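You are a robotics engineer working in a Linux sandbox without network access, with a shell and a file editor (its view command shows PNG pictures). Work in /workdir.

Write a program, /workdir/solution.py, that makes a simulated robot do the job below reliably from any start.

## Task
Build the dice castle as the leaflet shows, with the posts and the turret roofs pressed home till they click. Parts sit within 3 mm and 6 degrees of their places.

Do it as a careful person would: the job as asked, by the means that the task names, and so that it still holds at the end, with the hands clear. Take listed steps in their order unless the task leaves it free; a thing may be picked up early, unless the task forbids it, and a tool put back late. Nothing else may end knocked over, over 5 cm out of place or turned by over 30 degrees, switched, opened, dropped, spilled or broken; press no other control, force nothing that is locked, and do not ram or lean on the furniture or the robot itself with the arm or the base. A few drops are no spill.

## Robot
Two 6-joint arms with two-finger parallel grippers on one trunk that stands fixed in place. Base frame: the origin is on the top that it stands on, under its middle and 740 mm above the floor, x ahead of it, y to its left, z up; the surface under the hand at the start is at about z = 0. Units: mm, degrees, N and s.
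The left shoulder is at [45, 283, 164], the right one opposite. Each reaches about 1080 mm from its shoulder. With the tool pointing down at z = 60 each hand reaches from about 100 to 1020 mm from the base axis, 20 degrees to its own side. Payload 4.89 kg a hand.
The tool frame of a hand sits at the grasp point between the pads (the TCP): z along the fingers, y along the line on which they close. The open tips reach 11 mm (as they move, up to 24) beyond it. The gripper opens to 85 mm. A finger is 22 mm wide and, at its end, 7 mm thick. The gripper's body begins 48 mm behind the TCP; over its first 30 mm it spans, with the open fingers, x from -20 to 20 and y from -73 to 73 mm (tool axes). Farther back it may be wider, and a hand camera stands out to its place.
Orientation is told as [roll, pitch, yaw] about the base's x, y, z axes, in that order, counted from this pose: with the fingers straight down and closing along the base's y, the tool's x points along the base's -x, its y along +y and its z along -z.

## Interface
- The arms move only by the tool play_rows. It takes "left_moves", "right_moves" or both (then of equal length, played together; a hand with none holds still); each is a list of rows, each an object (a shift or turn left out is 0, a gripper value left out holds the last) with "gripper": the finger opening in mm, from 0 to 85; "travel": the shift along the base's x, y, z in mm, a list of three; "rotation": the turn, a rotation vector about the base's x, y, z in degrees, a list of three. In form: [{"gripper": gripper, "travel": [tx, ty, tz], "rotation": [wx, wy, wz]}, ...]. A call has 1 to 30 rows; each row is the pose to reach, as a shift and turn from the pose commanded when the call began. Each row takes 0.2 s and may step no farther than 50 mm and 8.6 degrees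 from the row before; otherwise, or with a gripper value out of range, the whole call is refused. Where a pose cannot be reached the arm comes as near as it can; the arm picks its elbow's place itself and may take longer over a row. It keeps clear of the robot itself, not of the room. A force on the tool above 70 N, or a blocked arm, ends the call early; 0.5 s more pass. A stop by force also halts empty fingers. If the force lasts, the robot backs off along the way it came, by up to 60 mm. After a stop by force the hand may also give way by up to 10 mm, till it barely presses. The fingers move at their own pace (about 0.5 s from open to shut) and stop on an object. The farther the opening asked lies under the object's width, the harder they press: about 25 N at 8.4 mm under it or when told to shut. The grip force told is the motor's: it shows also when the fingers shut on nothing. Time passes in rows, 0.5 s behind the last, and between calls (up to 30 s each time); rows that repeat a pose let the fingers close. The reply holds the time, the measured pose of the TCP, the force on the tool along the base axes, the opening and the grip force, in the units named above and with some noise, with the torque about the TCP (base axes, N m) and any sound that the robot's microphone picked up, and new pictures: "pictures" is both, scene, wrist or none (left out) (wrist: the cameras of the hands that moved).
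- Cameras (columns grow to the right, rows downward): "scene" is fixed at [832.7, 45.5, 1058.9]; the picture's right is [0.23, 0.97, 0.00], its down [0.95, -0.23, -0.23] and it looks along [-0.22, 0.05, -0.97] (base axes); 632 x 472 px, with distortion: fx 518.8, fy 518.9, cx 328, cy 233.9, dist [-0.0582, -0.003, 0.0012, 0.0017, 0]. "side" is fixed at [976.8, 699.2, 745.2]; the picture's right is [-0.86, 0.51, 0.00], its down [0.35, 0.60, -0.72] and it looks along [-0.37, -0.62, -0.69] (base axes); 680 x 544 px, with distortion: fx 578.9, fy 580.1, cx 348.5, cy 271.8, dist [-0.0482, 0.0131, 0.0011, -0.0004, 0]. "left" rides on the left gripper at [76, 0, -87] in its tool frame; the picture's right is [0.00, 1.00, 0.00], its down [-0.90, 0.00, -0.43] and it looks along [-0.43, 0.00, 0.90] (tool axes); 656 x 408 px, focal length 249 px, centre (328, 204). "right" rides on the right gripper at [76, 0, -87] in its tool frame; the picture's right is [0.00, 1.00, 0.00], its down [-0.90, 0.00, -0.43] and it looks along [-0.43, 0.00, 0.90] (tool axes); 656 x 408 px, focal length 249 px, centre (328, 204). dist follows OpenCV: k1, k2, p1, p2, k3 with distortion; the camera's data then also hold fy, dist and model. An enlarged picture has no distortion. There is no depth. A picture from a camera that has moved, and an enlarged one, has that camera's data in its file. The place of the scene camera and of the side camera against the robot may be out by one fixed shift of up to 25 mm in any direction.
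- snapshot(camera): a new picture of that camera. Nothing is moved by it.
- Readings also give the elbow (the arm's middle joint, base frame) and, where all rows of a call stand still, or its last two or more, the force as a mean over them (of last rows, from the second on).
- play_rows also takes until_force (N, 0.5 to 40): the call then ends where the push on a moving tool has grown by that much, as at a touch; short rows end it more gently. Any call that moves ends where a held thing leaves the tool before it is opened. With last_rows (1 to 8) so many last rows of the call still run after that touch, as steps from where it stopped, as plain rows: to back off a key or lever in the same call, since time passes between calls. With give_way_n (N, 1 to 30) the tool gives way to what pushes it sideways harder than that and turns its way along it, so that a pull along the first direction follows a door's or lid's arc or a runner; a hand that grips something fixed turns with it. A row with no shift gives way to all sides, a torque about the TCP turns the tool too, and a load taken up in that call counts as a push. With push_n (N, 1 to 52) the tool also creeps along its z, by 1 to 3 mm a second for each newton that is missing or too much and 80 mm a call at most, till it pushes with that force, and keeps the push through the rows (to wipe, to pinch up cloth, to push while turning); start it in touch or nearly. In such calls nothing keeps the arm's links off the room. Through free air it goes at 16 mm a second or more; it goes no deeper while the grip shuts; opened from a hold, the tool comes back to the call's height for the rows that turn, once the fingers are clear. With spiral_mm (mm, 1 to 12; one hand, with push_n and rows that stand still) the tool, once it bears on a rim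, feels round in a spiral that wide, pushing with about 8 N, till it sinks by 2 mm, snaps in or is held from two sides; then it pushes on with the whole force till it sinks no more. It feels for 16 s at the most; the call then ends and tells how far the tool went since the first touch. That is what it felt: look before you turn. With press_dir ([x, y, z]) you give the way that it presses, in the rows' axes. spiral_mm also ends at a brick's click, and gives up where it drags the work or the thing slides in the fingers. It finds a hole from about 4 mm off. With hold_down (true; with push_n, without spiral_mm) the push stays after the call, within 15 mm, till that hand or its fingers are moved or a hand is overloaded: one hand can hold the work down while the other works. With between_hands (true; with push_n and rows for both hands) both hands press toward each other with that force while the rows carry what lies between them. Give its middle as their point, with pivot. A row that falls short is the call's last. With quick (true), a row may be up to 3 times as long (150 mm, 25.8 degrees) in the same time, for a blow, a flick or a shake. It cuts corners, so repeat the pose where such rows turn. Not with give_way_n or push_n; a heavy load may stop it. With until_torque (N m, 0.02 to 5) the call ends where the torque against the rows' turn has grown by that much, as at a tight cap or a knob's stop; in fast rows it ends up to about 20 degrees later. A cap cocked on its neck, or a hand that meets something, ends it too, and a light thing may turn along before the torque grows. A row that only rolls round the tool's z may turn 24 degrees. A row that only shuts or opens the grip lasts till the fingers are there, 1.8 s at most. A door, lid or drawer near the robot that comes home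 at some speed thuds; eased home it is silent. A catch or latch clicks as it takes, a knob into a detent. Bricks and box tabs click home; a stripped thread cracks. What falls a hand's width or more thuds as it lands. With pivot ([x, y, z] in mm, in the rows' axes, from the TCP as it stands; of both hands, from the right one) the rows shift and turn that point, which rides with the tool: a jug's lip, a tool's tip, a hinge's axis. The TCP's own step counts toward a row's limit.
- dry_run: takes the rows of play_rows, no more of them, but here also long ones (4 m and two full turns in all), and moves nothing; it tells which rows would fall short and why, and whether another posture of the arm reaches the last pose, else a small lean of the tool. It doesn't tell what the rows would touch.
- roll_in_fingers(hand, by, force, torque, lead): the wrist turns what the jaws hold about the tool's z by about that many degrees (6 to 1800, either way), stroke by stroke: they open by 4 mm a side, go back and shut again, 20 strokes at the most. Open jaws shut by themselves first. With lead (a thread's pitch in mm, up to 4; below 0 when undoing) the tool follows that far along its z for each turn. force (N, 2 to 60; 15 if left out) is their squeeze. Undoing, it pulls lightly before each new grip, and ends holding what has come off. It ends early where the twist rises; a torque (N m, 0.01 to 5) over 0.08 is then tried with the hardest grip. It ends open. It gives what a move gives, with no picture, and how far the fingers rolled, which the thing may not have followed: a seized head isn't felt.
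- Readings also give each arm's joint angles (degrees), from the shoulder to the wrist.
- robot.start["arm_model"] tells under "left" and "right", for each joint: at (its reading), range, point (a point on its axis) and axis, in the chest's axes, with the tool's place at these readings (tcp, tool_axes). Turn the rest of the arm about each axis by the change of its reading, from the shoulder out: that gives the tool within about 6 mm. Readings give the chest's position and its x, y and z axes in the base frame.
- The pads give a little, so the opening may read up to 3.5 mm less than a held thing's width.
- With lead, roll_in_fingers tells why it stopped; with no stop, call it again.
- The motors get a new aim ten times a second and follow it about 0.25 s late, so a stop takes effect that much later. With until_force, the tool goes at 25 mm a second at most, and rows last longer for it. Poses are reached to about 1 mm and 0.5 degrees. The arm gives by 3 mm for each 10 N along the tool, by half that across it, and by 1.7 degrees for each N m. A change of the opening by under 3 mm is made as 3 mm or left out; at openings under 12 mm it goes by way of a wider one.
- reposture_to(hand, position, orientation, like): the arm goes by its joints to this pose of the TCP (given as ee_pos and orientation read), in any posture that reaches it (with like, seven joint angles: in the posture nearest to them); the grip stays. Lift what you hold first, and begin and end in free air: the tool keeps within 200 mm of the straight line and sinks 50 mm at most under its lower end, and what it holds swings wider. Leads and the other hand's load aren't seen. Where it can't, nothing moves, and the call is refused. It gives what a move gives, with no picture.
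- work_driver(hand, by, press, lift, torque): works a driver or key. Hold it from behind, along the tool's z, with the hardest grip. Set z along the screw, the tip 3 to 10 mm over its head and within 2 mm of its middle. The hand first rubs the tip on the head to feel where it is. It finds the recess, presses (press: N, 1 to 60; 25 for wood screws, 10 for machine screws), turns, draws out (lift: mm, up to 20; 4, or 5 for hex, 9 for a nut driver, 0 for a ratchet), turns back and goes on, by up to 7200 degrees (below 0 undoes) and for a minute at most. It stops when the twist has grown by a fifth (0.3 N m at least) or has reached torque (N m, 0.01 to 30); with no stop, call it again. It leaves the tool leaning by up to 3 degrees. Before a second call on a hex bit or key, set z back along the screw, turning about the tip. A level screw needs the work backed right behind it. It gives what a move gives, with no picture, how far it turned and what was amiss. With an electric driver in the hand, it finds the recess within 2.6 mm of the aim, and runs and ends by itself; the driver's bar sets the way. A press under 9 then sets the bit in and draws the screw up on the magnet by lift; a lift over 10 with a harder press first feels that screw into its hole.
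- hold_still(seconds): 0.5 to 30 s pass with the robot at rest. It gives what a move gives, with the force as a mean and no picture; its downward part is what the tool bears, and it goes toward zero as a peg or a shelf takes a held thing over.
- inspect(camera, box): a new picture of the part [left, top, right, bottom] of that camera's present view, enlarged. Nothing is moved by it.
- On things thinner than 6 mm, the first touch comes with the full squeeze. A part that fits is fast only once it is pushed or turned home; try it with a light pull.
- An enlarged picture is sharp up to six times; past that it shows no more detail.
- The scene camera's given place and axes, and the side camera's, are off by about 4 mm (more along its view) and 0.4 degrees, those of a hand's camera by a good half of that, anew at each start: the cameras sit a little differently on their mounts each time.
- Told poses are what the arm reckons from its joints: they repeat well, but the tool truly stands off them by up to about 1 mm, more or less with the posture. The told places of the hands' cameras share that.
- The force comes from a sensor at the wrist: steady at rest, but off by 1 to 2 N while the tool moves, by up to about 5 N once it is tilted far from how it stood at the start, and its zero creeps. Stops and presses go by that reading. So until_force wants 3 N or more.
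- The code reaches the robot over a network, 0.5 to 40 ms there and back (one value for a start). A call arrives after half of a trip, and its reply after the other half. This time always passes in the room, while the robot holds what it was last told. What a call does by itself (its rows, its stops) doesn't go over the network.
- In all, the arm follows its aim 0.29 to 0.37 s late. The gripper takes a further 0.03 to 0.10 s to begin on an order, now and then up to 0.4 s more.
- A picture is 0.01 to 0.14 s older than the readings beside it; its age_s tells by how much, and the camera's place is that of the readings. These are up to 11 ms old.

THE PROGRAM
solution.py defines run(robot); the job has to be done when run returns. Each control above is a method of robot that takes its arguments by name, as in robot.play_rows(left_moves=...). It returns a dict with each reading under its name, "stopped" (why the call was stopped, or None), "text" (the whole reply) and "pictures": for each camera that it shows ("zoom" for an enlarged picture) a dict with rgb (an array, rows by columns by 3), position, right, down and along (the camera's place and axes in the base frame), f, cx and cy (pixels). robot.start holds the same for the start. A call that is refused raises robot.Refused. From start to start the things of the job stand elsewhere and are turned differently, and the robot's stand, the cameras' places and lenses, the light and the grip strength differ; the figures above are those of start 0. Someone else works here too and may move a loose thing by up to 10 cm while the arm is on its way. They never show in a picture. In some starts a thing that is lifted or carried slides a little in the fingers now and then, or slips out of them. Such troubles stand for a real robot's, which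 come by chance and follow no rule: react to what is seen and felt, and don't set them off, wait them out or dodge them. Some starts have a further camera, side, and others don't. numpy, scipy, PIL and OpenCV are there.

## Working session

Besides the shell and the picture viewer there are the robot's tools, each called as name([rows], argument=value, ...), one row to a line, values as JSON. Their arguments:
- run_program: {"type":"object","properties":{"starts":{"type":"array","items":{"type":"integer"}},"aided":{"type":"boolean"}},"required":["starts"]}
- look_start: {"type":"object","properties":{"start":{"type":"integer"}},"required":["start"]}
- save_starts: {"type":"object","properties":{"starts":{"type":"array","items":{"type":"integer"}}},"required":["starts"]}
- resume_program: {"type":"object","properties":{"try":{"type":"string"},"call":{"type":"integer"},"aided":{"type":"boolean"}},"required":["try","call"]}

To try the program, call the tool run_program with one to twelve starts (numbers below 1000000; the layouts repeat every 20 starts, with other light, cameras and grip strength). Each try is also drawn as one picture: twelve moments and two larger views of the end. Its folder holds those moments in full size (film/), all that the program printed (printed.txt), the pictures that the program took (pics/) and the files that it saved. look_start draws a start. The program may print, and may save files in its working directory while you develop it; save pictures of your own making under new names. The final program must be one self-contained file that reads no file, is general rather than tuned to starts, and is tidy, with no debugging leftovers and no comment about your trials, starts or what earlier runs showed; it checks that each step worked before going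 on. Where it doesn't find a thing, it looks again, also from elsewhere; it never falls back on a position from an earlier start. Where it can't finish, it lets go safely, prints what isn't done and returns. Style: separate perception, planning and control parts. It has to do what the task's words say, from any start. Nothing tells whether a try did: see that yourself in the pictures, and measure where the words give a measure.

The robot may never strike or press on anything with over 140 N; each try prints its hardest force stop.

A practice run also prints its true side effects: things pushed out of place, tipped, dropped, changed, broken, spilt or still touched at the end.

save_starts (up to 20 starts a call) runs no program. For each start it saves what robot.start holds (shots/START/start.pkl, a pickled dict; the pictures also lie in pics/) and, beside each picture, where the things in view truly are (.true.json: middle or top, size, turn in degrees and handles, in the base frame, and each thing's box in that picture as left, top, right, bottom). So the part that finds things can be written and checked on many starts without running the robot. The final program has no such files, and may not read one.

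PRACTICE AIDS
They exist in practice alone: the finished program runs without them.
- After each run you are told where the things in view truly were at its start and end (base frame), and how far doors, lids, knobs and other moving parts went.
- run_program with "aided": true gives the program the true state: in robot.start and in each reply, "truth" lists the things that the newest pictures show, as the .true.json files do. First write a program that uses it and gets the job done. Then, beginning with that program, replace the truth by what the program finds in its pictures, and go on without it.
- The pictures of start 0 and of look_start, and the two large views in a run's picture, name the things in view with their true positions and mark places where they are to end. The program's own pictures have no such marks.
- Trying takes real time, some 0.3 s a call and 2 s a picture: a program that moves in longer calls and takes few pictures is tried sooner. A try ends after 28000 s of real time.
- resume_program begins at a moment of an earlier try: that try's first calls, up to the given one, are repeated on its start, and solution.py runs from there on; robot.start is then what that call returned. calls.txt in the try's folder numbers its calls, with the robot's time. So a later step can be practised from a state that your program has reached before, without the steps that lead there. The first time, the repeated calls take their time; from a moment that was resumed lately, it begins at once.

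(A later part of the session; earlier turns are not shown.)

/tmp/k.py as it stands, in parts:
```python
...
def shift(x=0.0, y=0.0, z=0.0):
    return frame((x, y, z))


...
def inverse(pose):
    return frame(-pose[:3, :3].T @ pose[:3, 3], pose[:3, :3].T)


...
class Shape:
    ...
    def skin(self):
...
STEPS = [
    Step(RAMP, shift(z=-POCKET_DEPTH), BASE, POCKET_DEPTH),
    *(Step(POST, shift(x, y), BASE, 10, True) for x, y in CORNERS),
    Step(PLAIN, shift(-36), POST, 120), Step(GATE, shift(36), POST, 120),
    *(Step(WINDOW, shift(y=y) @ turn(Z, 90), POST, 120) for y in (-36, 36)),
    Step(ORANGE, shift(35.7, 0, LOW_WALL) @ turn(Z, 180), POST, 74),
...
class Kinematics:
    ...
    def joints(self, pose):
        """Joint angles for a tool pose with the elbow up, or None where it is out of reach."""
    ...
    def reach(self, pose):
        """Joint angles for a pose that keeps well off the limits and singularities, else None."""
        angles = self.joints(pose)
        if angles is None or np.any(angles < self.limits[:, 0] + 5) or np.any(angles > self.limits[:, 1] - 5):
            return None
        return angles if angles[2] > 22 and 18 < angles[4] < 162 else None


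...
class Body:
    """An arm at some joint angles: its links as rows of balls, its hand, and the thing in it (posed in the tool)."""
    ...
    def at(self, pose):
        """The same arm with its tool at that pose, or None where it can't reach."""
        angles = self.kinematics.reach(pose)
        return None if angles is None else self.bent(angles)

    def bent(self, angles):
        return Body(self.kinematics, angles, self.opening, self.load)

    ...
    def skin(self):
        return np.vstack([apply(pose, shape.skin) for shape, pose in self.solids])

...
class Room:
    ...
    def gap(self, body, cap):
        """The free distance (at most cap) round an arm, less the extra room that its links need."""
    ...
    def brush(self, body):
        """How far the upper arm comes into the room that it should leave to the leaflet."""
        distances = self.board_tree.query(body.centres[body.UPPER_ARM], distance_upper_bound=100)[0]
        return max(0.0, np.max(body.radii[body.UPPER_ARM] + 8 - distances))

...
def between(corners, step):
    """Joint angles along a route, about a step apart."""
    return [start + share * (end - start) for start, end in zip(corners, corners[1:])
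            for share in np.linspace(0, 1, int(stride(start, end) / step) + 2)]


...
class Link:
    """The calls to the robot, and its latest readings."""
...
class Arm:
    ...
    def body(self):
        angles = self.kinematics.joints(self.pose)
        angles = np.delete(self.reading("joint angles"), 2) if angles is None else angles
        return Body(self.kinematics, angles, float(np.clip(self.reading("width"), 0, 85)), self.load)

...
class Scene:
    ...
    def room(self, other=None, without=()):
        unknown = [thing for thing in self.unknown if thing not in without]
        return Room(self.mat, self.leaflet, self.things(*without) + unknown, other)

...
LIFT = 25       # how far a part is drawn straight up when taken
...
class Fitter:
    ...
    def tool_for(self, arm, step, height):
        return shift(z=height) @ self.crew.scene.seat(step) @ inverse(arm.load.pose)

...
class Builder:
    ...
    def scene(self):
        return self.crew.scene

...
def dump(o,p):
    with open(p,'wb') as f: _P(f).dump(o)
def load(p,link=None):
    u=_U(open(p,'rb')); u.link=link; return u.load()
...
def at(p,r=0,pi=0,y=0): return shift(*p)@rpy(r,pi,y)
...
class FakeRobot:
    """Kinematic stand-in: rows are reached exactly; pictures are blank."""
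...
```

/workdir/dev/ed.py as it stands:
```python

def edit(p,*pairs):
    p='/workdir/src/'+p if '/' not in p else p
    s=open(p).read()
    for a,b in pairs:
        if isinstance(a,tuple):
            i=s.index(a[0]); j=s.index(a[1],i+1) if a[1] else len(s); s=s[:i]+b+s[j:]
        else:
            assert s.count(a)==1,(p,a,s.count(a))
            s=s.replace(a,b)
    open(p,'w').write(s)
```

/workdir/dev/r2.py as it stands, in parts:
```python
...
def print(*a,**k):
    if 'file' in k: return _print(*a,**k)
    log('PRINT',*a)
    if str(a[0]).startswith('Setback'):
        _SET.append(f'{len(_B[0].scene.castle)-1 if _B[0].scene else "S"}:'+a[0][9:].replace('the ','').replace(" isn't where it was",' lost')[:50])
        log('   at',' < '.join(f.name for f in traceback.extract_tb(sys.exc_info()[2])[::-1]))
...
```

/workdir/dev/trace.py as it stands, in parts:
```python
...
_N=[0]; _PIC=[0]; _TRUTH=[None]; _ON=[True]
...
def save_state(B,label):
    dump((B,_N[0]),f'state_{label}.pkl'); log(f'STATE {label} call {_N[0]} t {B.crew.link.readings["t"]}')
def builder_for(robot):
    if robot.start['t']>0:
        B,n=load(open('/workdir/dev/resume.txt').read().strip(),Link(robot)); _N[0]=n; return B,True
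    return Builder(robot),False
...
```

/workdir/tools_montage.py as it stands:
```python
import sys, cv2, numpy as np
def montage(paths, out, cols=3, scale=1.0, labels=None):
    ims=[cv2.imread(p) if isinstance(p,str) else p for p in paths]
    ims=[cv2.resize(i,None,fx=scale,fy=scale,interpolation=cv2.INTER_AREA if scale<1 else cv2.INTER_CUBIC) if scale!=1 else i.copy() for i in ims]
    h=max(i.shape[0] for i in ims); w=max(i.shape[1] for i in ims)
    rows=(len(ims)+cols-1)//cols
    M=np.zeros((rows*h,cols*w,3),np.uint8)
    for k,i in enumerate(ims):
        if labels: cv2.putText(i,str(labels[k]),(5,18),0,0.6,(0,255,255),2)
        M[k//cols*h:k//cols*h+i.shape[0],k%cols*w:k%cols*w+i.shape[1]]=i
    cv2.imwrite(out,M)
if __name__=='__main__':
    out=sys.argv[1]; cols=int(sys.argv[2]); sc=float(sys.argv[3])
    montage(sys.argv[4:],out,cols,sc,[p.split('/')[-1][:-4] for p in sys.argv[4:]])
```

View /tmp/c.png

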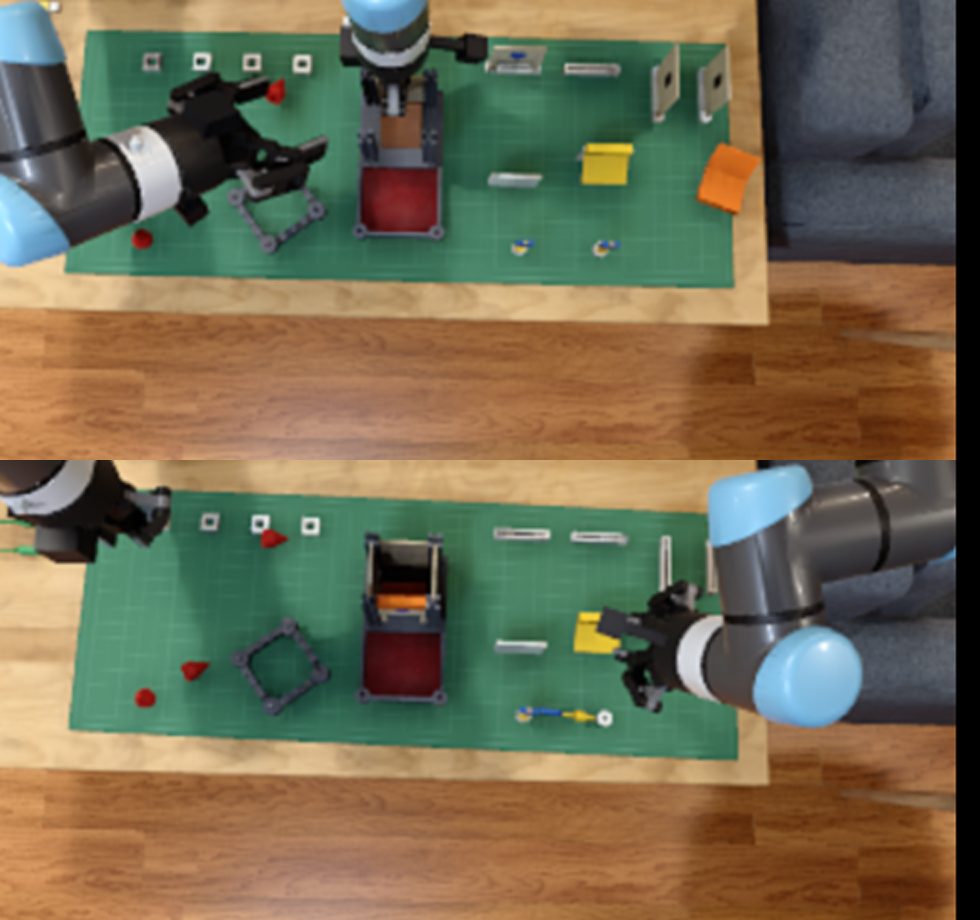

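```bash
cd /workdir/runs/012_start3; python3 ../../tools_montage.py /tmp/c.png 2 1 fit083.jpg fit055.jpg fit042.jpg fit070.jpg; cat ../../src/d_fit.py
```

```text
# ======================================================================================
# Perception: pictures, and fitting a shape to their edges
# ======================================================================================

# Each paint from lit to shaded, as log(red/green), log(blue/green) and log brightness against the mat's colour,
# with how far a colour may stray from that line.
PAINTS = {
    "mat": ([(0.10, 0.06, 0.4), (0.0, 0.03, 0.0), (-0.4, 0.0, -0.9)], 0.10),
    "wood": ([(0.69, 0.01, 0.9), (0.81, -0.20, 0.25), (0.93, -0.38, -0.3)], 0.045),
    "pale": ([(0.52, 0.26, 1.0), (0.61, 0.12, 0.55), (0.66, 0.05, -0.1)], 0.055),
    "grey": ([(0.53, 0.35, 0.4), (0.54, 0.34, -0.4)], 0.06),
    "dark": ([(0.55, 0.33, -0.5), (0.58, 0.28, -2.2)], 0.17),
    "brown": ([(0.88, -0.03, 0.15), (1.10, -0.30, -0.6), (1.30, -0.60, -1.5)], 0.07),
    "orange": ([(1.08, -0.35, 0.4), (1.27, -1.0, -0.25), (1.5, -1.6, -0.9)], 0.11),
    "yellow": ([(0.66, -0.6, 0.65), (0.72, -1.25, 0.0), (0.8, -1.7, -0.7)], 0.13),
    "red": ([(1.6, 0.05, -0.1), (2.2, 0.07, -0.8), (2.5, 0.0, -1.6)], 0.16),
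    "felt": ([(1.1, 0.26, 0.1), (1.95, 0.36, -1.1)], 0.08),
    "blue": ([(0.1, 0.72, 0.2), (-0.9, 1.1, -1.0)], 0.18),
}
LOOKS_LIKE = {"pale": {"pale": 1, "wood": 0.42, "grey": 0.3}, "paper": {"pale": 1, "grey": 1},
              "grey": {"grey": 1, "dark": 1}, "brown": {"brown": 1, "red": 0.6, "orange": 0.3}}


def log_colours(rgb):
    return np.log(rgb.astype(np.float32) + 4)


def mat_colour(pictures):
    """The mat's colour as a camera shows it, which tells that camera's gain and colour cast."""
    colours = np.vstack([log_colours(picture["rgb"][::3, ::3]).reshape(-1, 3) for picture in pictures])
    green = (colours[:, 1] > colours[:, 0] + 0.3) & (colours[:, 1] > colours[:, 2] + 0.08) & (colours[:, 1] > 3.6)
    return np.median(colours[green], axis=0) if green.sum() > 300 else np.log([72, 125, 95])


class Palette:
    """A table from colours to the chance that they show each paint."""

    LOW, STEP, COUNT = np.array([-1.4, -2.0, -2.6]), np.array([0.03, 0.03, 0.12]), (150, 120, 34)
    SCALE = np.array([1, 1, 0.35])      # brightness varies more than hue

    def __init__(self):
        grid = np.float32((self.LOW + np.indices(self.COUNT, np.int16).reshape(3, -1).T * self.STEP) * self.SCALE)
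        chances = {}
        for name, (line, stray) in PAINTS.items():
            line, miss = np.float32(np.array(line) * self.SCALE), np.inf
            for a, b in zip(line, line[1:]):
                nearest = a + np.clip((grid - a) @ (b - a) / np.sum((b - a) ** 2), 0, 1)[:, None] * (b - a)
                miss = np.minimum(miss, np.sum((grid - nearest) ** 2, axis=1))
            chances[name] = (1 + miss / (6 * stray ** 2)) ** -4 / stray
        total = sum(chances.values()) + 0.01
        self.tables = {name: np.float16(sum(share * chances[paint] for paint, share in shares.items()) / total)
                       for name, shares in ({name: {name: 1} for name in PAINTS} | LOOKS_LIKE).items()}

    def entries(self, rgb, mat):
        colours = cv2.GaussianBlur(log_colours(rgb), (0, 0), 0.6) - np.float32(mat)
        features = colours @ np.float32([[1, 0, 1 / 3], [-1, -1, 1 / 3], [0, 1, 1 / 3]])
        index = np.rint((features - self.LOW) / self.STEP).astype(int)
        return np.int32(np.ravel_multi_index(tuple(np.moveaxis(index, -1, 0)), self.COUNT, mode="clip"))


PALETTE = Palette()


def covered(points, eye, screens):
    """Which points some (shape, pose) pairs hide from the eye."""
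    hidden = np.zeros(len(points), bool)
    for shape, pose in screens:
        back = inverse(pose)
        hidden[~hidden] = shape.hides(apply(back, points[~hidden]), apply(back, eye))
    return hidden


class View:
    """A picture with its camera's pose, the mat's colour in it, and the solid things known to stand in its way."""

    def __init__(self, picture, camera, mat, screens=()):
        self.rgb, self.camera, self.mat, self.screens = picture["rgb"], camera, mat, list(screens)
        self.focal = picture["f"]
        self.middle = np.array([picture["cx"], picture["cy"]]) - 0.5
        self.size = np.array(self.rgb.shape[1::-1])
        self._slopes = {}

    def project(self, points):
        local = apply(inverse(self.camera), points)
        return self.middle + self.focal * local[..., :2] / np.maximum(local[..., 2:], 1.0)

    def ray(self, pixels):
        flat = (np.asarray(pixels, float) - self.middle) / self.focal
        return unit(np.concatenate([flat, np.ones_like(flat[..., :1])], axis=-1) @ self.camera[:3, :3].T)

    def on_level(self, pixels, z):
        rays = self.ray(pixels)
        return self.camera[:3, 3] + rays * (z - self.camera[2, 3]) / np.minimum(rays[..., 2:], -1e-3)

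    def contains(self, pixels, border=0):
        return np.all((pixels >= border) & (pixels <= self.size - 1 - border), axis=-1)

    def screened(self, points, others=()):
        """Which points the hands or the given (shape, pose) pairs cover."""
        return covered(points, self.camera[:3, 3], [*self.screens, *others])

    def slopes(self, blur):
        """Colour gradients along x and y at a scale, and the level of their noise."""
        if blur not in self._slopes:
            image = cv2.GaussianBlur(np.log(self.rgb.astype(np.float32) + 25), (0, 0), blur)
            dx, dy = (cv2.Sobel(image, cv2.CV_32F, i, 1 - i, scale=blur / 8) for i in (1, 0))
            self._slopes[blur] = dx, dy, float(np.median(np.linalg.norm(dx[::4, ::4], axis=2))) + 0.002
        return self._slopes[blur]

    def entries(self):
        return PALETTE.entries(self.rgb, self.mat)

    def paint(self, name, where=np.s_[:]):
        """How well the pixels (or those at an index) match a paint, from 0 to 1."""
        return np.float32(PALETTE.tables[name][self.entries[where]])

    def outline(self, solid, pose):
        """The corners, in pixels, of the outline of as much of a solid as lies before the camera."""
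        points = apply(pose, solid.vertices)
        ahead = lambda points: apply(inverse(self.camera), points)[:, 2] > 10
        if not ahead(points).all():
            points = apply(pose, np.linspace(*np.array(solid.edges).transpose(1, 0, 2)[:2], 8)).reshape(-1, 3)
            points = points[ahead(points)]
        return cv2.convexHull(np.float32(self.project(points)))[:, 0] if len(points) > 2 else np.zeros((0, 2))

    def open_pixels(self):
        """1 where no screen covers the picture, else 0."""
        mask = np.ones(self.rgb.shape[:2], np.uint8)
        for outline in (self.outline(solid, pose) for shape, pose in self.screens for solid in shape.solids):
            if len(outline):
                cv2.fillConvexPoly(mask, np.int32(outline), 0)
        return mask

    def homography(self, corner, cell):
        """From the cells of a level grid with that corner to pixels."""
        lens = np.array([[self.focal, 0, self.middle[0]], [0, self.focal, self.middle[1]], [0, 0, 1]])
        return lens @ inverse(self.camera)[:3] @ np.column_stack([(cell, 0, 0, 0), (0, cell, 0, 0), (*corner, 1)])


def sample(image, pixels):
    pixels = np.asarray(pixels, np.float32)
    grid = pixels.reshape(len(pixels), -1, 2)
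    values = cv2.remap(image, grid[..., 0], grid[..., 1], cv2.INTER_LINEAR, borderMode=cv2.BORDER_REPLICATE)
    return values.reshape(pixels.shape[:-1] + image.shape[2:])


def spread(mm, degrees, axes=None):
    """A pose's uncertainty: columns are shifts and turns of one standard deviation."""
    axes = np.eye(3) if axes is None else axes[:3, :3]
    columns = np.zeros((6, 6))
    columns[:3, :3], columns[3:, 3:] = axes * np.broadcast_to(mm, 3), axes * np.broadcast_to(degrees, 3)
    return columns


def nudged(pose, twist, pivot):
    return shift(*(pivot + twist[:3])) @ turn(twist[3:]) @ shift(*-pivot) @ pose


class EdgeMatches:
    """The visible edge points of a posed shape in a view, each with the picture's edges near it."""

    CANDIDATES = 4

    def __init__(self, shape, pose, view, others, most):
        self.view, edges = view, shape.edges
        eye = apply(inverse(pose), view.camera[:3, 3])
        sight = eye - edges.point
        faces = np.sum(sight * edges.left, axis=1), np.sum(sight * edges.right, axis=1)
        wanted = np.where(edges.rounded, faces[0] * faces[1] <= 0, np.maximum(*faces) > 0)
        wanted &= np.abs(np.sum(unit(sight) * edges.along, axis=1)) < 0.97
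        wanted &= view.contains(view.project(apply(pose, edges.point)), 3)
        index = np.flatnonzero(wanted)
        index = index[::len(index) // (2 * most) + 1]
        index = index[~shape.hides(edges.point[index], eye)]
        index = index[~view.screened(apply(pose, edges.point[index]), others)]
        self.count, self.local, self.paints = len(index), edges.point[index], edges.paint[index]
        self.points = apply(pose, self.local)
        self.pixels = view.project(self.points)
        step = lambda directions: view.project(self.points + 0.1 * directions @ pose[:3, :3].T) - self.pixels
        self.normals = unit(step(edges.along[index]))[:, ::-1] * (1, -1)
        self.normals *= np.where(np.sum(step(edges.inward[index]) * self.normals, axis=1) > 0, 1, -1)[:, None]
        # How many pixels a point moves across its edge for a millimetre along each base axis.
        self.pull = np.stack([np.sum((view.project(self.points + 0.01 * axis) - self.pixels) * self.normals, axis=1)
                              for axis in (X, Y, Z)], axis=1) * 100

    def jacobian(self, pivot):
        return np.hstack([self.pull, np.radians(np.cross(self.points - pivot, self.pull))])

    def search(self, reach):
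        """Finds the edges within reach (pixels) that have the part's paint on their inner side."""
        self.blur = blur = 1 if reach <= 16 else 2 if reach <= 36 else 4
        offsets = np.arange(-int(reach / blur) - 1, int(reach / blur) + 2) * float(blur)
        pixels = self.pixels[:, None] + offsets[:, None] * self.normals[:, None]
        dx, dy, noise = self.view.slopes(blur)
        dx, dy, (nx, ny) = sample(dx, pixels), sample(dy, pixels), self.normals.T[:, :, None, None]
        across, along = np.linalg.norm(dx * nx + dy * ny, axis=2), np.linalg.norm(dx * ny - dy * nx, axis=2)
        before, here, after = across[:, :-2], across[:, 1:-1], across[:, 2:]
        is_edge = (here > before) & (here >= after) & (here > 2.5 * noise) & (here > 1.8 * along[:, 1:-1])
        strength = np.where(is_edge & self.view.contains(pixels[:, 1:-1], 1), here / (here + 6 * noise), 0)
        inner = pixels[:, 1:-1] + (1.5 + 1.5 * blur) * self.normals[:, None]
        inner = np.clip(np.rint(inner), 0, self.view.size - 1).astype(int)
        for name in set(self.paints):
            rows = self.paints == name
            strength[rows] *= 0.2 + 0.8 * self.view.paint(name, (inner[rows, :, 1], inner[rows, :, 0]))
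        place = offsets[1:-1] + blur * (before - after) / np.minimum(2 * (before - 2 * here + after), -1e-9)
        best = np.argsort(-strength, axis=1)[:, :self.CANDIDATES]
        self.strength = np.take_along_axis(strength, best, 1)
        self.offsets = np.where(self.strength > 0, np.take_along_axis(place, best, 1), 1e3)


class Fit:
    """The pose of a rigid group of (shape, pose) pairs from the edges in some views, given the guess' uncertainty.

    pose is that of the first; support is the share of the visible edges that the pictures confirm.
    """

    STAGES = (1.0, 0.3, 0.08, 0.0)
    INDEPENDENT = 30        # the edge points of a view count as this many separate measurements

    def __init__(self, group, uncertainty, views, others=(), stages=STAGES, most=350, pivot=None):
        group = [tuple(member) for member in group]
        self.pose, self.motion = group[0][1], np.eye(4)
        self.support = self.quality = self.surprise = 0.0
        self.covariance = uncertainty @ uncertainty.T
        pivot = apply(self.pose, group[0][0].centre) if pivot is None else pivot
        state, dice = np.zeros(6), np.random.default_rng(0)
        for scale in stages:
            moved = [(shape, self.motion @ pose) for shape, pose in group]
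            found = [[EdgeMatches(shape, pose, view, [*moved[:i], *moved[i + 1:], *others], most)
                      for i, (shape, pose) in enumerate(moved)] for view in views]
            self.matches, weights = [], []
            for in_view in found:
                count = sum(matches.count for matches in in_view)
                self.matches += [matches for matches in in_view if matches.count and count >= 8]
                weights += [self.INDEPENDENT / max(count, 100)] * (count if count >= 8 else 0)
            if not self.matches:
                return
            slopes = [matches.jacobian(apply(self.motion, pivot)) @ uncertainty for matches in self.matches]
            for matches, slope in zip(self.matches, slopes):
                matches.search(np.clip(2.5 * scale * np.percentile(np.linalg.norm(slope, axis=1), 80), 5, 90))
            self._slope, self._weight = np.vstack(slopes), np.array(weights)
            self._offsets = np.vstack([matches.offsets for matches in self.matches])
            self._strength = np.vstack([matches.strength for matches in self.matches])
            self._blur = np.concatenate([np.full(matches.count, matches.blur) for matches in self.matches])
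            steps = [self._descend(start, state) for start in self._starts(scale, state, dice)]
            step = max(steps, key=lambda step: self._merit(step[None], state, 1.0)[0])
            state = state + step
            self.motion = nudged(np.eye(4), uncertainty @ state, pivot)
            self.pose = self.motion @ group[0][1]
        self.residuals, self.weights = self._nearest(step, 1.0)
        self.support = float(np.mean((np.abs(self.residuals) < 1.6) & (self.weights > 0.04)))
        self.quality = float(np.mean(self.weights))
        self.covariance = uncertainty @ np.linalg.inv(self._normal_matrix(self.weights)) @ uncertainty.T
        self.surprise = float(np.linalg.norm(state))

    def _starts(self, scale, state, dice):
        """The standing pose and the most promising of many random ones near it."""
        starts = np.zeros((1, 6))
        if scale > 0:
            tries = dice.normal(size=(900, 6)) * scale * dice.uniform(0.4, 1.4, (900, 1))
            for keep in (30, 5):
                tries = tries[np.argsort(-self._merit(tries, state, 2.5, stride=3))[:keep]]
                if keep > 5:
                    tries = np.repeat(tries, 20, axis=0) + dice.normal(size=(20 * keep, 6)) * scale * 0.25
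            starts = np.vstack([starts, tries])
        return starts

    def _merit(self, steps, state, width, stride=1):
        rows = slice(None, None, stride)
        moved = (steps @ self._slope[rows].T).astype(np.float32)
        miss = (self._offsets[rows].astype(np.float32) - moved[..., None]) / (width * self._blur[rows, None])
        hit = np.max(self._strength[rows] / (1 + miss * miss), axis=2)
        return 6 * stride * hit @ self._weight[rows] - 0.5 * np.sum((state + steps) ** 2, axis=1)

    def _nearest(self, step, width):
        miss = self._offsets - (self._slope @ step)[:, None]
        weights = self._strength / (1 + (miss / (width * self._blur[:, None])) ** 2) ** 2
        rows, best = np.arange(len(miss)), np.argmax(weights, axis=1)
        return miss[rows, best], weights[rows, best]

    def _normal_matrix(self, weights):
        return np.eye(6) + self._slope.T @ (self._slope * (weights * self._weight * 4 / self._blur ** 2)[:, None])

    def _descend(self, step, state):
        for width in (3, 2.5, 2, 1.5, 1.2, 1, 1, 1):
            miss, weights = self._nearest(step, width)
            push = self._slope.T @ (weights * self._weight * 4 / self._blur ** 2 * miss) - (state + step)
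            step = step + np.linalg.solve(self._normal_matrix(weights), push)
        return step
```

View /tmp/c.png

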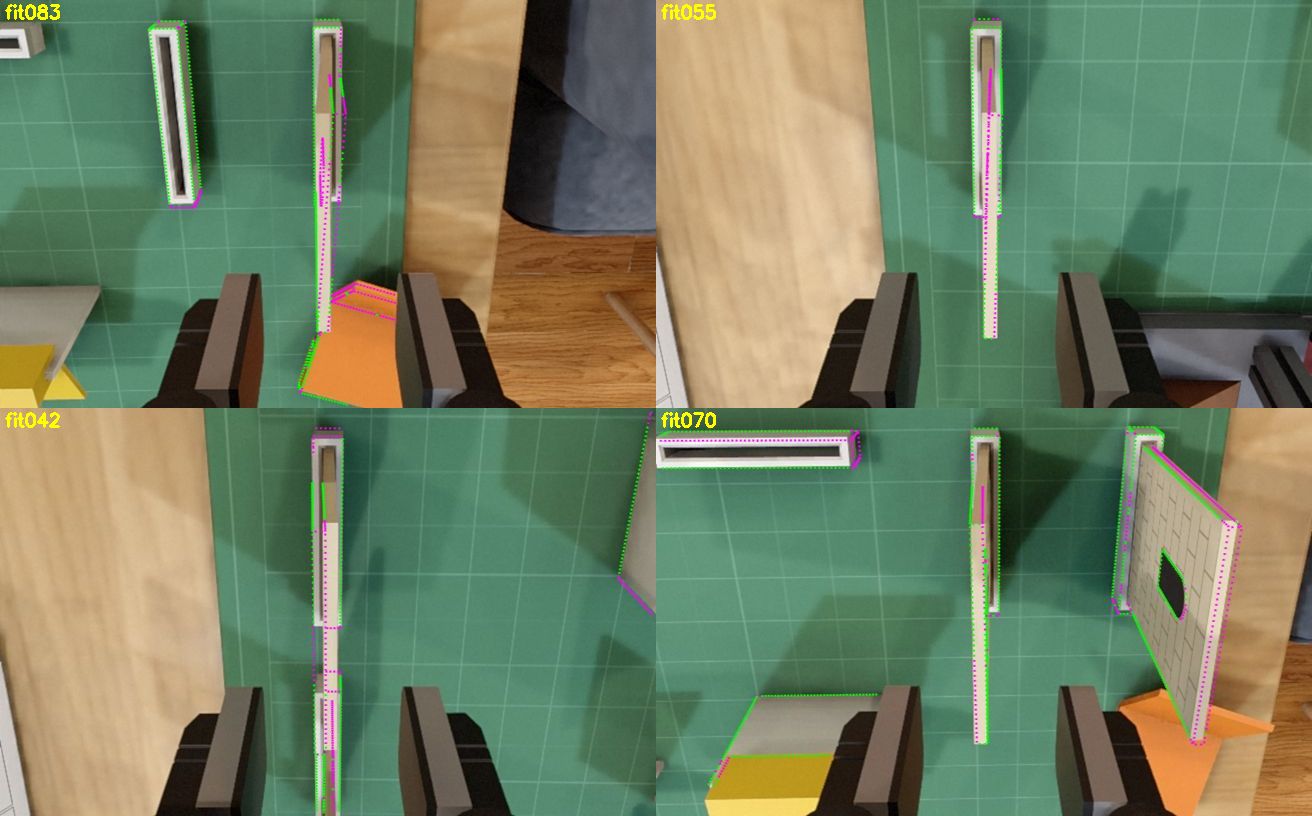

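```bash
cd /workdir; cat dev/build.sh; cat dev/hooks.py | head -60; sed -n 80,200p dev/dbg2.py; cat /tmp/p1.py
```

```text
cd /workdir; (cat src/*.py; sed "s#open('log.txt','a')#sys.stdout#" dev/hooks.py; cat dev/data.py dev/dbg2.py) > /tmp/k.py

import pickle, time, sys, os, json
sys.path.insert(0,'/workdir')
_T0=time.time()
_LOG=open('log.txt','a')
def log(*a):
    print(f"[{time.time()-_T0:5.0f}]",*a,file=_LOG,flush=True)
_NAMED={}
for _n,_v in list(globals().items()):
    if isinstance(_v,Kind):
        _NAMED[_n]=_v; _NAMED[_n+'.shape']=_v.shape
        if _v.holder: _NAMED[_n+'.holder']=_v.holder; _NAMED[_n+'.standing']=_v.rests[-1][1]
_IDS={id(v):k for k,v in _NAMED.items()}
_CLASSES={n:v for n,v in list(globals().items()) if isinstance(v,type) and v.__module__==Thing.__module__}
class _P(pickle.Pickler):
    def persistent_id(self,o):
        if isinstance(o,type) and _CLASSES.get(o.__name__) is o: return 'class:'+o.__name__
        if type(o).__name__=='Link': return 'link'
        return _IDS.get(id(o))
    def reducer_override(self,o):
        if type(o) is View:
            return object.__new__,(View,),{**{k:v for k,v in o.__dict__.items() if k not in('entries','open_pixels')},'_slopes':{}}
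        if type(o) is Shape:
            return object.__new__,(Shape,),{k:v for k,v in o.__dict__.items() if k not in('edges','skin')}
        return NotImplemented
class _U(pickle.Unpickler):
    link=None
    def persistent_load(self,k):
        if k=='link': return self.link
        return _CLASSES[k[6:]] if k.startswith('class:') else _NAMED[k]
def dump(o,p):
    with open(p,'wb') as f: _P(f).dump(o)
def load(p,link=None):
    u=_U(open(p,'rb')); u.link=link; return u.load()
cv2.setNumThreads(1)
    return f'ok b{max(out):.0f}'
def offline(f):
    s=int(f.split('start')[1]); r=FakeRobot(s%20); B=Builder(r); B.crew.scene=load(f'{f}/survey2.pkl',B.crew.link)[0].scene; return B
def advance(B,n):
    sc=B.scene
    for step in STEPS[:n]:
        c=[t for t in sc.loose if t.kind is step.kind]
        if step.kind is not STEPS[n].kind: sc.loose.remove(c[0])
        sc.castle.append(Thing(step.kind,sc.seat(step)))
def report(B,th,n,maxlean=95):
    step=STEPS[n]; sc=B.scene
    S,T=B.fetcher._meetings(th,step)
    for i,h in enumerate(holds(th.kind)):
        k=np.argmin(S.costs[i]); tool=S.poses[k]@h.tool; l=angle_between(tool[:3,2],-Z)
        if l<maxlean:
            print(f"c{h.cost:.1f} w{h.width} lean{l:.0f} cam{np.round(tool[:2,0],1)}",[why(S,sd,h,S.poses[k],sc) for sd in('left','right')],[(lambda b:b and round(b.cost,1))(T.best(sd,i)) for sd in('left','right')])
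def lean(r): return f"{r.side[0]}{angle_between((r.pose@r.hold.tool)[:3,2],-Z):.0f}"
def tell(p): return f"{p.cost:.1f} {lean(p.take)}w{p.take.hold.width}{'>>' if p.give else '_' if p.stopover is not None else '>'}{lean(p.leave)}" if p else 'NONE'
import os; os.environ['OPENBLAS_NUM_THREADS']='1'
exec(open('/tmp/k.py').read())
for f in sys.argv[1:]:
    B=offline(f); sc=B.scene; out=[]; t=time.time()
    for th in sc.loose: th.examined=True
    for step in STEPS:
        t0=time.time()
        try: th,p=B.fetcher.choose(step)
        except NoWay: th,p=[x for x in sc.loose if x.kind is step.kind][0],None
        (not p or p.cost>1.5) and out.append(step.kind.name[:3]+' '+tell(p)+(f' ({time.time()-t0:.0f}s)' if time.time()-t0>4 else ''))
        sc.loose.remove(th); sc.castle.append(Thing(step.kind,sc.seat(step)))
    print(f.split('start')[1],'%.0fs'%(time.time()-t),'|'.join(out),flush=True)
```

```bash
cd /workdir; cat src/e_find.py
```

```text
# ======================================================================================
# Perception: finding things anywhere on the table
# ======================================================================================

def paint_layers(views, masks, name, corner, cell, counts, fewest=2):
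    """For a block of cells (z, y, x): how well the views whose masks show a cell agree that it has this paint."""
    sums = np.zeros((*counts, 2), np.float32)
    for view, mask in zip(views, masks):
        image = np.dstack([np.log(view.paint(name) + 0.2) * mask, mask])
        for level, layer in enumerate(sums):
            layer += cv2.warpPerspective(image, view.homography(corner + Z * level * cell, cell), counts[:0:-1],
                                         flags=cv2.INTER_LINEAR | cv2.WARP_INVERSE_MAP)
    agreement = np.exp(sums[..., 0] / np.maximum(sums[..., 1], 1e-3)) - 0.2
    return np.where(sums[..., 1] > fewest - 0.5, agreement, np.float32(0.25))


class Mat(collections.namedtuple("Mat", "pose half")):
    """The mat's middle and axes (y along its longer side), and half its size."""

    def height(self, points, border=5):
        """The height of what lies under points: the mat, taken a border wider, or the table."""
        return MAT_THICKNESS * np.all(np.abs(apply(inverse(self.pose), points)[..., :2]) < self.half + border, axis=-1)

    def spot(self, x, y, z=0.0):
        """A point given in shares of the half size from the middle, and a height above the mat."""
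        return apply(self.pose, (*(self.half * (x, y)), z))


def find_mat(views):
    """The mat, or None if it isn't seen."""
    corner, cell = np.array([100, -900, MAT_THICKNESS]), 3
    seen = np.any([paint_layers([view], [view.open_pixels], "mat", corner, cell, (1, 600, 350), 1)[0] > 0.6
                   for view in views], axis=0)
    labels, count = ndimage.label(ndimage.binary_closing(ndimage.binary_opening(seen, iterations=4), iterations=6))
    if count == 0:
        return None
    rows, columns = np.nonzero(labels == np.argmax(np.bincount(labels.ravel())[1:]) + 1)
    middle, size, angle = cv2.minAreaRect(np.float32(np.column_stack([columns, rows]) * cell + corner[:2]))
    if size[0] > size[1]:
        size, angle = size[::-1], angle + 90
    return Mat(shift(*middle, MAT_THICKNESS) @ turn(Z, (angle + 90) % 180 - 90), np.array(size) / 2)


def find_leaflet(view):
    """The pose of the leaflet, whose board leans back toward the robot; None if it isn't seen well."""
    across, up = np.meshgrid(np.linspace(-0.5, 0.5, 10), np.linspace(0, 1, 8))
    rim = (np.abs(across) == 0.5) | (up % 1 == 0)
    inside = on_leaflet(across.ravel() * (LEAFLET_WIDTH - 24), up.ravel() * (LEAFLET_LENGTH - 24) + 12)
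    outside = on_leaflet(across[rim] * (LEAFLET_WIDTH + 50), up[rim] * (LEAFLET_LENGTH + 50) - 25)
    image = (cv2.blur(view.paint("paper"), (5, 5)) - 0.4) * view.open_pixels

    def merits(places):
        axes = Rotation.from_euler("z", places[:, 2:], degrees=True).as_matrix()
        pixels = [view.project(np.einsum("nij,pj->npi", axes, points) + places[:, None] * (1, 1, 0))
                  for points in (inside, outside)]
        return np.subtract(*(np.sum(sample(image, spots) * view.contains(spots), axis=1) for spots in pixels))

    dice, fits = np.random.default_rng(0), []
    for heading in (-40, -20, 0, 20, 40):
        places = dice.uniform((200, -400, heading - 10), (600, 500, heading + 10), (2000, 3))
        for size in (25, 12, 6, 3):
            places = np.repeat(places[np.argsort(-merits(places))[:10]], 40, axis=0)
            places += dice.normal(size=places.shape) * size * (1, 1, 0.25)
        x, y, heading = places[np.argmax(merits(places))]
        fits.append(Fit([(LEAFLET.shape, shift(x, y) @ turn(Z, heading))], spread((12, 12, 3), (0.2, 0.2, 2.5)), [view]))
    best = max(fits, key=lambda fit: fit.support ** 2 * sum(matches.count for matches in fit.matches))
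    return levelled(best.pose, 0) if best.support > 0.7 else None


@functools.lru_cache(maxsize=None)
def probes(shape, gap):
    """Points that should show each of a shape's paints, and points around it that should not: (paint, points, weight)."""
    dice = np.random.default_rng(0)
    groups = []
    for paint in sorted({solid.paint for solid in shape.solids}):
        skin = Shape([solid for solid in shape.solids if solid.paint == paint], skin_step=shape.skin_step).skin
        groups.append((paint, dice.permutation(skin)[:60], np.sqrt(len(skin))))
    total = sum(weight for _, _, weight in groups)
    around = dice.uniform(shape.low - 2 * gap, shape.high + 2 * gap, (4000, 3))
    around = around[np.abs(shape.depth(around) - 1.3 * gap) < 0.4 * gap][:60]
    main = max(groups, key=lambda group: group[2])[0]
    return [(paint, points, weight / total) for paint, points, weight in groups] + [(main, around, -0.6)]


class Sighting:
    """A thing that may be there (with its holder, if it stands in one), and the pixels for and against it."""

    def __init__(self, thing, shape, views, quality=1.0):
        self.thing, self.shape, self.quality = thing, shape, quality
        self.stands = shape is not thing.shape
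        self.patches = []
        for view in views:
            outlines = [view.outline(solid, thing.pose) for solid in shape.solids]
            corners = np.vstack(outlines)
            low = np.clip(corners.min(axis=0, initial=1e4), 0, view.size).astype(int)
            high = np.clip(corners.max(axis=0, initial=0) + 2, low, view.size).astype(int)
            window = np.s_[low[1]:high[1], low[0]:high[0]]
            masks = collections.defaultdict(lambda: np.zeros((high - low)[::-1], np.uint8))
            for solid, outline in zip(shape.solids, outlines):
                if len(outline) and np.all(high > low):
                    cv2.fillConvexPoly(masks[solid.paint], np.int32(16 * (outline - low)), 1, shift=4)
            votes = [np.where(mask, view.paint(paint, window) - 0.4, -1) for paint, mask in masks.items()]
            votes = np.max(votes, axis=0) if votes else np.zeros((high - low)[::-1])
            self.patches.append((window, votes > -1, np.where(votes > -1, votes, 0)))

    def weigh(self, unexplained):
        """Sums up the evidence in pixels that nothing else explains; returns it per pixel covered."""
        gain = area = 0.0
        for (window, covers, votes), mask in zip(self.patches, unexplained):
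            gain += np.sum(votes * mask[window])
            area += np.sum(covers * (0.3 + 0.7 * mask[window]))
        self.worth = gain * self.quality
        return gain / max(area, 50)

    def claim(self, unexplained):
        for (window, _, votes), mask in zip(self.patches, unexplained):
            mask[window][votes > 0] = 0


class Search:
    """Finds things by their paints in a block of space that several views show, then by their edges."""

    def __init__(self, views, mat, low, high, known=(), cell=3.0):
        self.views, self.mat, self.known, self.cell = views, mat, list(known), cell
        self.corner, self.far_corner = np.array(low, float), np.array(high, float)
        self.counts = tuple(int(count) for count in ((np.array(high) - low) / cell + 1)[::-1])
        self.volumes, self.masks = {}, [view.open_pixels.copy() for view in views]
        for thing in self.known:
            Sighting(thing, thing.shape, views).claim(self.masks)

    def volume(self, paint):
        if paint not in self.volumes:
            self.volumes[paint] = paint_layers(self.views, self.masks, paint, self.corner, self.cell, self.counts)
            for thing in self.known:
                self._erase(thing, self.volumes[paint])
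        return self.volumes[paint]

    def _erase(self, thing, volume):
        corners = self._cells(apply(thing.pose, thing.shape.vertices))
        low = np.clip(corners.min(axis=0) - 2, 0, self.counts).astype(int)
        high = np.clip(corners.max(axis=0) + 3, 0, self.counts).astype(int)
        for level in range(low[0], high[0]):
            cells = np.mgrid[level:level + 1, low[1]:high[1], low[2]:high[2]].reshape(3, -1).T
            points = apply(inverse(thing.pose), self.corner + cells[:, ::-1] * self.cell)
            volume[tuple(cells[thing.shape.depth(points) < 2.5].T)] = 0

    def _cells(self, points):
        return ((points - self.corner) / self.cell)[..., ::-1]

    def scores(self, shape, poses):
        total = 0
        for paint, points, weight in probes(shape, 2 * self.cell):
            cells = self._cells(np.einsum("nij,pj->npi", poses[:, :3, :3], points) + poses[:, None, :3, 3])
            values = ndimage.map_coordinates(self.volume(paint), np.moveaxis(cells, -1, 0), order=1)
            total = total + weight * values.mean(axis=1)
        return total

    def _guesses(self, kind, rests):
        """(score, pose, shape, rest's number) where the paints match best, for each way that the thing may rest."""
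        guesses = []
        for number, (rest, shape) in enumerate(rests):
            span = 360 / kind.turns if abs(rest[2, 2]) > 0.99 else 360
            corners = apply(rest, shape.vertices)
            steps = max(1, int(np.radians(span) * np.ptp(corners[:, :2], axis=0).max() / (4 * self.cell)))
            on_mat = shape is not kind.shape or kind in (BASE, STAND)
            floor = MAT_THICKNESS if on_mat else MAT_THICKNESS / 2
            for heading in np.arange(steps) * span / steps:
                pose = shift(z=floor - corners[:, 2].min()) @ turn(Z, heading) @ rest
                poses = np.array([shift(*place) @ pose for place in self._best_places(kind.shape, pose, on_mat)])
                if len(poses):
                    scores = self.scores(kind.shape, poses)
                    guesses += [(score, pose, shape, number) for score, pose in zip(scores, poses)]
        return sorted(guesses, key=lambda guess: -guess[0])

    def _best_places(self, shape, pose, on_mat):
        levels, rows, columns = self.counts
        total = np.zeros((rows, columns), np.float32)
        for paint, points, weight in probes(shape, 2 * self.cell):
            cells = np.rint((apply(pose, points[:30]) - Z * self.corner[2]) / self.cell).astype(int)
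            for x, y, z in cells[(cells[:, 2] >= 0) & (cells[:, 2] < levels)]:
                part = self.volume(paint)[z, max(y, 0):rows + min(y, 0), max(x, 0):columns + min(x, 0)]
                top, left = max(-y, 0), max(-x, 0)
                total[top:top + part.shape[0], left:left + part.shape[1]] += np.float32(weight / len(cells)) * part
        peaks = np.argwhere((total > 0.15) & (total == cv2.dilate(total, np.ones((7, 7)))))
        peaks = peaks[np.argsort(-total[tuple(peaks.T)])]
        places = self.corner + np.column_stack([peaks[:, ::-1], np.zeros(len(peaks))]) * self.cell
        centres = places + apply(pose, shape.centre)
        margins = np.minimum(centres - self.corner, self.far_corner - centres)[:, :2].min(axis=1)
        return places[(margins > 0.7 * min(shape.radius, 50)) & (self.mat.height(centres) >= on_mat)][:10, :2]

    def _climb(self, kind, pose, stands):
        """Improves a pose by random trials that keep it at table height."""
        dice, lean = np.random.default_rng(0), 0.1 if stands else 0.5
        for size in self.cell * np.array([1, 0.8, 0.6, 0.4]):
            steps = dice.normal(size=(60, 6)) * size * np.array([1, 1, 0 if stands else 0.5, lean, lean, 1])
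            steps[0] = 0
            poses = np.tile(pose, (len(steps), 1, 1))
            poses[:, :3, :3] = Rotation.from_rotvec(steps[:, 3:] / kind.shape.radius).as_matrix() @ pose[:3, :3]
            poses[:, :3, 3] = apply(pose, kind.shape.centre) + steps[:, :3] - poses[:, :3, :3] @ kind.shape.centre
            if not stands:
                lowest = (poses[:, 2, :3] @ kind.shape.vertices.T).min(axis=1) + poses[:, 2, 3]
                poses[:, 2, 3] += np.clip(lowest, 0, MAT_THICKNESS) - lowest
            pose = poses[np.argmax(self.scores(kind.shape, poses))]
        return pose

    def _places(self, kind, rests, count):
        """For each of the most promising places, some unlike guesses (pose, shape) for each way to rest."""
        places = []
        for score, pose, shape, rest in self._guesses(kind, rests)[:3000]:
            centre = apply(pose, kind.shape.centre)
            near = [place for place in places if np.hypot(*(place[0] - centre)[:2]) < min(kind.shape.radius, 30)]
            if not near and len(places) < count and (not places or score > 0.35 * places[0][1]):
                places.append((centre, score, [(pose, shape, rest)]))
            elif near and score > 0.5 * near[0][1]:
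                rivals = [other for other, _, other_rest in near[0][2] if other_rest == rest]
                if len(rivals) < 4 and not any(alike(kind, pose, other, 1000, 35) for other in rivals):
                    near[0][2].append((pose, shape, rest))
        return [[guess[:2] for guess in place[2]] for place in places]

    def _sightings(self, kind, guesses):
        """Fits those guesses at a place whose outlines agree best with the views."""
        rough = [Sighting(Thing(kind, self._climb(kind, pose, shape is not kind.shape)), shape, self.views)
                 for pose, shape in guesses]
        rough = sorted((guess for guess in rough if guess.weigh(self.masks) > 0), key=lambda guess: -guess.worth)
        for guess in rough[:8]:
            if guess.worth > 0.5 * rough[0].worth:
                pose, per_mm = guess.thing.pose, np.degrees(1 / guess.shape.radius)
                rounds = [((3, 3, 0.6), (1.2, 1.2, 4 * per_mm))] if guess.stands else [
                    ((4.5, 4.5, 2), np.array([1.5, 1.5, 6]) * per_mm), (2, 2.5 * per_mm)]
                for mm, degrees in rounds:
                    fit = Fit([(guess.shape, pose)], spread(mm, degrees), self.views, self.known, (1, 0.3, 0), most=60)
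                    pose = fit.pose
                if fit.support > 0.35:
                    yield Sighting(Thing(kind, pose), guess.shape, self.views, fit.quality)

    def find(self, wanted, standing=False):
        """Sightings of up to so many things of each kind: those that explain most of what the views show.

        With standing, things that only fall over by mishap are looked for in their holders alone.
        """
        pool, unexplained = [], [mask.copy() for mask in self.masks]
        for kind in wanted:
            similar = sum(count for other, count in wanted.items() if other.paint == kind.paint)
            rests = kind.rests[-1:] if standing and kind.slender else kind.rests
            for guesses in self._places(kind, rests, similar + 4):
                pool += self._sightings(kind, guesses)
        places = []
        while pool := sorted((one for one in pool if one.weigh(unexplained) > 0.1), key=lambda one: one.worth):
            best = pool[-1]
            best.claim(unexplained)
            rivals = [one for one in pool if overlap(best.thing, one.thing)]
            places.append({one.thing.kind: one for one in rivals})
            pool = [one for one in pool if one not in rivals]
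        # Parts that look alike are told apart best all together, since it is known how many there are of each.
        kinds = list(collections.Counter(wanted).elements())
        worth = np.array([[place[kind].worth if kind in place else 0 for place in places] for kind in kinds])
        return [places[j][kinds[i]] for i, j in zip(*linear_sum_assignment(worth, maximize=True)) if worth[i, j] > 0]


def overlap(a, b):
    """Whether two sightings claim the same space."""
    if np.linalg.norm(a.centre - b.centre) > a.shape.radius + b.shape.radius:
        return False
    return any(np.mean(one.shape.depth(apply(inverse(one.pose) @ two.pose, two.shape.skin[::5])) < 2.5) > 0.2
               for one, two in ((a, b), (b, a)))


def alike(kind, a, b, mm, degrees):
    """Whether two poses put a thing of this kind in about the same place, seen through its symmetries."""
    centres = apply(a, kind.shape.centre), apply(b, kind.shape.centre)
    return np.linalg.norm(centres[0] - centres[1]) < mm and gap_between(nearest_twin(kind, a, b), b)[1] < degrees


def nearest_twin(kind, pose, other):
    """Of the poses that look the same as this one, the one that is turned least from the other."""
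    return max((pose @ symmetry for symmetry in kind.symmetries), key=lambda twin: np.sum(twin[:3, :3] * other[:3, :3]))


def twist_between(start, end, pivot):
    motion = end @ inverse(start)
    return np.concatenate([apply(motion, pivot) - pivot, turn_between(start, end)])


def levelled(pose, height):
    """A standing thing's pose, set upright at that height."""
    return shift(*pose[:2, 3], height) @ frame(axes=(align(pose[:3, 2], Z) @ pose)[:3, :3])


def calibrate(views, thing, mounts):
    """Refines the hand cameras' mounts, and the pose of a thing on the mat, so that all views of it agree."""
    seen = []
    for view in views:
        fit = Fit([thing], spread(4, 1.2), [view])
        if fit.support > 0.5:
            noise = fit.covariance + spread(0.3, 0.05) ** 2
            seen.append((view, inverse(view.camera) @ fit.pose, np.linalg.inv(np.linalg.cholesky(noise))))
    standing = levelled(thing.pose, MAT_THICKNESS - thing.shape.low[2])
    scales = np.array([(20, 20, 0.5, 0.1, 0.1, 5)] + [(2.5, 2.5, 2.5, 0.3, 0.3, 0.3)] * len(mounts))

    def corrected(values):
        steps = values.reshape(-1, 6) * scales
        return (nudged(standing, steps[0], thing.centre),
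                {side: mounts[side] @ nudged(np.eye(4), step, np.zeros(3)) for side, step in zip(mounts, steps[1:])})

    def misses(values):
        pose, cameras = corrected(values)
        return np.concatenate([values] + [
            weight @ twist_between(pose, view.tool @ cameras[view.side] @ local, thing.centre)
            for view, local, weight in seen])

    return corrected(least_squares(misses, np.zeros(scales.size), loss="soft_l1", f_scale=2).x)
```

```bash
cd /workdir; cat >> dev/dbg2.py <<'EOF'
def state(f,label):
    """A saved state, with the arms as the run's calls left them (needs readings in the state)."""
    s=int(f.split('start')[1]); r=FakeRobot(s%20); link=Link(r); got=load(f'{f}/state_{label}.pkl',link)
    if len(got)>2: link.readings=got[2]; r.st=dict(got[2]); link.clicks=got[3]
    return got[0]
EOF
python3 - <<'EOF'
exec(open('/workdir/dev/ed.py').read())
edit('/workdir/dev/trace.py',("dump((B,_N[0]),","dump((B,_N[0],{k:v for k,v in B.crew.link.readings.items() if k not in('pictures','truth')},B.crew.link.clicks),"),
("B,n=load(open('/workdir/dev/resume.txt').read().strip(),Link(robot)); _N[0]=n; return B,True","B,n,*more=load(open('/workdir/dev/resume.txt').read().strip(),Link(robot)); _N[0]=n\n        B.crew.link.clicks=more[1] if more else B.scene.clicks_due\n        return B,True"))
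EOF
sh dev/build.sh; cat > /tmp/q1.py <<'EOF'
exec(open('/tmp/k.py').read())
for f,l,side,n in(('runs/012_start3','0a1','left',0),('runs/012_start7','13a1','right',13)):
    B=state(f,l); arm=B.crew.arms[side]; sc=B.scene
    tool=shift(z=25)@B.fetcher.origin@inverse(arm.load.pose)
    k=arm.kinematics; body=Body(k,k.joints(tool),50 if n==0 else 25,arm.load)
    step=STEPS[n]; goal=B.fitter.tool_for(arm,step,step.travel+LIFT); room=sc.room(); end=body.at(goal)
    print(np.round(body.angles),None if end is None else np.round(end.angles),'gaps',room.gap(body,14),room.gap(end,14),'brush',room.brush(body),room.brush(end))
    raised = lambda body, z: body.kinematics.reach(shift(z=max(z - body.skin[:, 2].min(), 0)) @ body.tool)
    for z in(165,270):
        c=[body.angles,raised(body,z),raised(end,z),end.angles]; print([x is None for x in c]); c=[x for x in c if x is not None]
        t=time.time(); r=[(round(room.gap(body.bent(a),14)),round(room.brush(body.bent(a)))) for a in between(c,16)]; print(r,(time.time()-t)/len(r))
EOF
python3 /tmp/q1.py
```

```text
[ 33.  23. 106. 131.  89. -47.] [ 15.  27.  97. 124.  90.  14.] gaps 1.8684525345900624 14 brush 0.0 0.0
[False, False, False, False]
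[(2, 0), (1, 0), (0, 0), (4, 0), (6, 0), (5, 0), (7, 0), (12, 0), (13, 0), (14, 0), (14, 0), (14, 0), (14, 0), (14, 0), (14, 0), (14, 0), (14, 0), (14, 0), (14, 0), (14, 0), (14, 0), (14, 0), (14, 0), (14, 0), (14, 0), (14, 0), (14, 0), (14, 0), (14, 0), (14, 0), (14, 0), (14, 0), (14, 0), (14, 0), (14, 0), (14, 0), (14, 0), (14, 0), (14, 0), (14, 0), (14, 0), (14, 0), (14, 0), (14, 0), (14, 0), (14, 0), (14, 0), (14, 0), (14, 0), (14, 0), (14, 0), (14, 0), (14, 0), (14, 0), (14, 0), (14, 0), (14, 0), (14, 0), (14, 0), (14, 0), (14, 0)] 0.001246682933119477
[False, False, False, False]
[(2, 0), (0, 0), (-1, 0), (3, 0), (3, 0), (1, 0), (6, 0), (8, 0), (11, 0), (13, 0), (14, 0), (14, 0), (14, 0), (14, 0), (14, 0), (14, 0), (14, 0), (14, 0), (14, 0), (14, 0), (14, 0), (14, 0), (14, 0), (14, 0), (14, 0), (14, 0), (14, 0), (14, 0), (14, 0), (14, 0), (14, 0), (14, 0), (14, 0), (14, 0), (14, 0), (14, 0), (14, 0), (14, 0), (14, 0), (14, 0), (14, 0), (14, 0), (14, 0), (14, 0), (14, 0), (14, 0), (14, 0), (14, 0), (14, 0), (14, 0), (14, 0), (14, 0), (14, 0), (14, 0), (14, 0), (14, 0), (14, 0), (14, 0), (14, 0), (14, 0), (14, 0), (14, 0), (14, 0), (14, 0), (14, 0), (14, 0), (14, 0), (14, 0), (14, 0), (14, 0), (14, 0), (14, 0), (14, 0), (14, 0), (14, 0), (14, 0), (14, 0), (14, 0), (14, 0), (14, 0), (14, 0), (14, 0), (14, 0), (14, 0), (14, 0)] 0.0011588713702033549AttributeError: 'NoneType' object has no attribute 'radians'

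The above exception was the direct cause of the following exception:

Traceback (most recent call last):
  File "/tmp/q1.py", line 5, in <module>
    k=arm.kinematics; body=Body(k,k.joints(tool),50 if n==0 else 25,arm.load)
                           ~~~~^^^^^^^^^^^^^^^^^^^^^^^^^^^^^^^^^^^^^^^^^^^^^^
  File "<string>", line 1080, in __init__
  File "<string>", line 1025, in chain
TypeError: loop of ufunc does not support argument 0 of type NoneType which has no callable radians method
```

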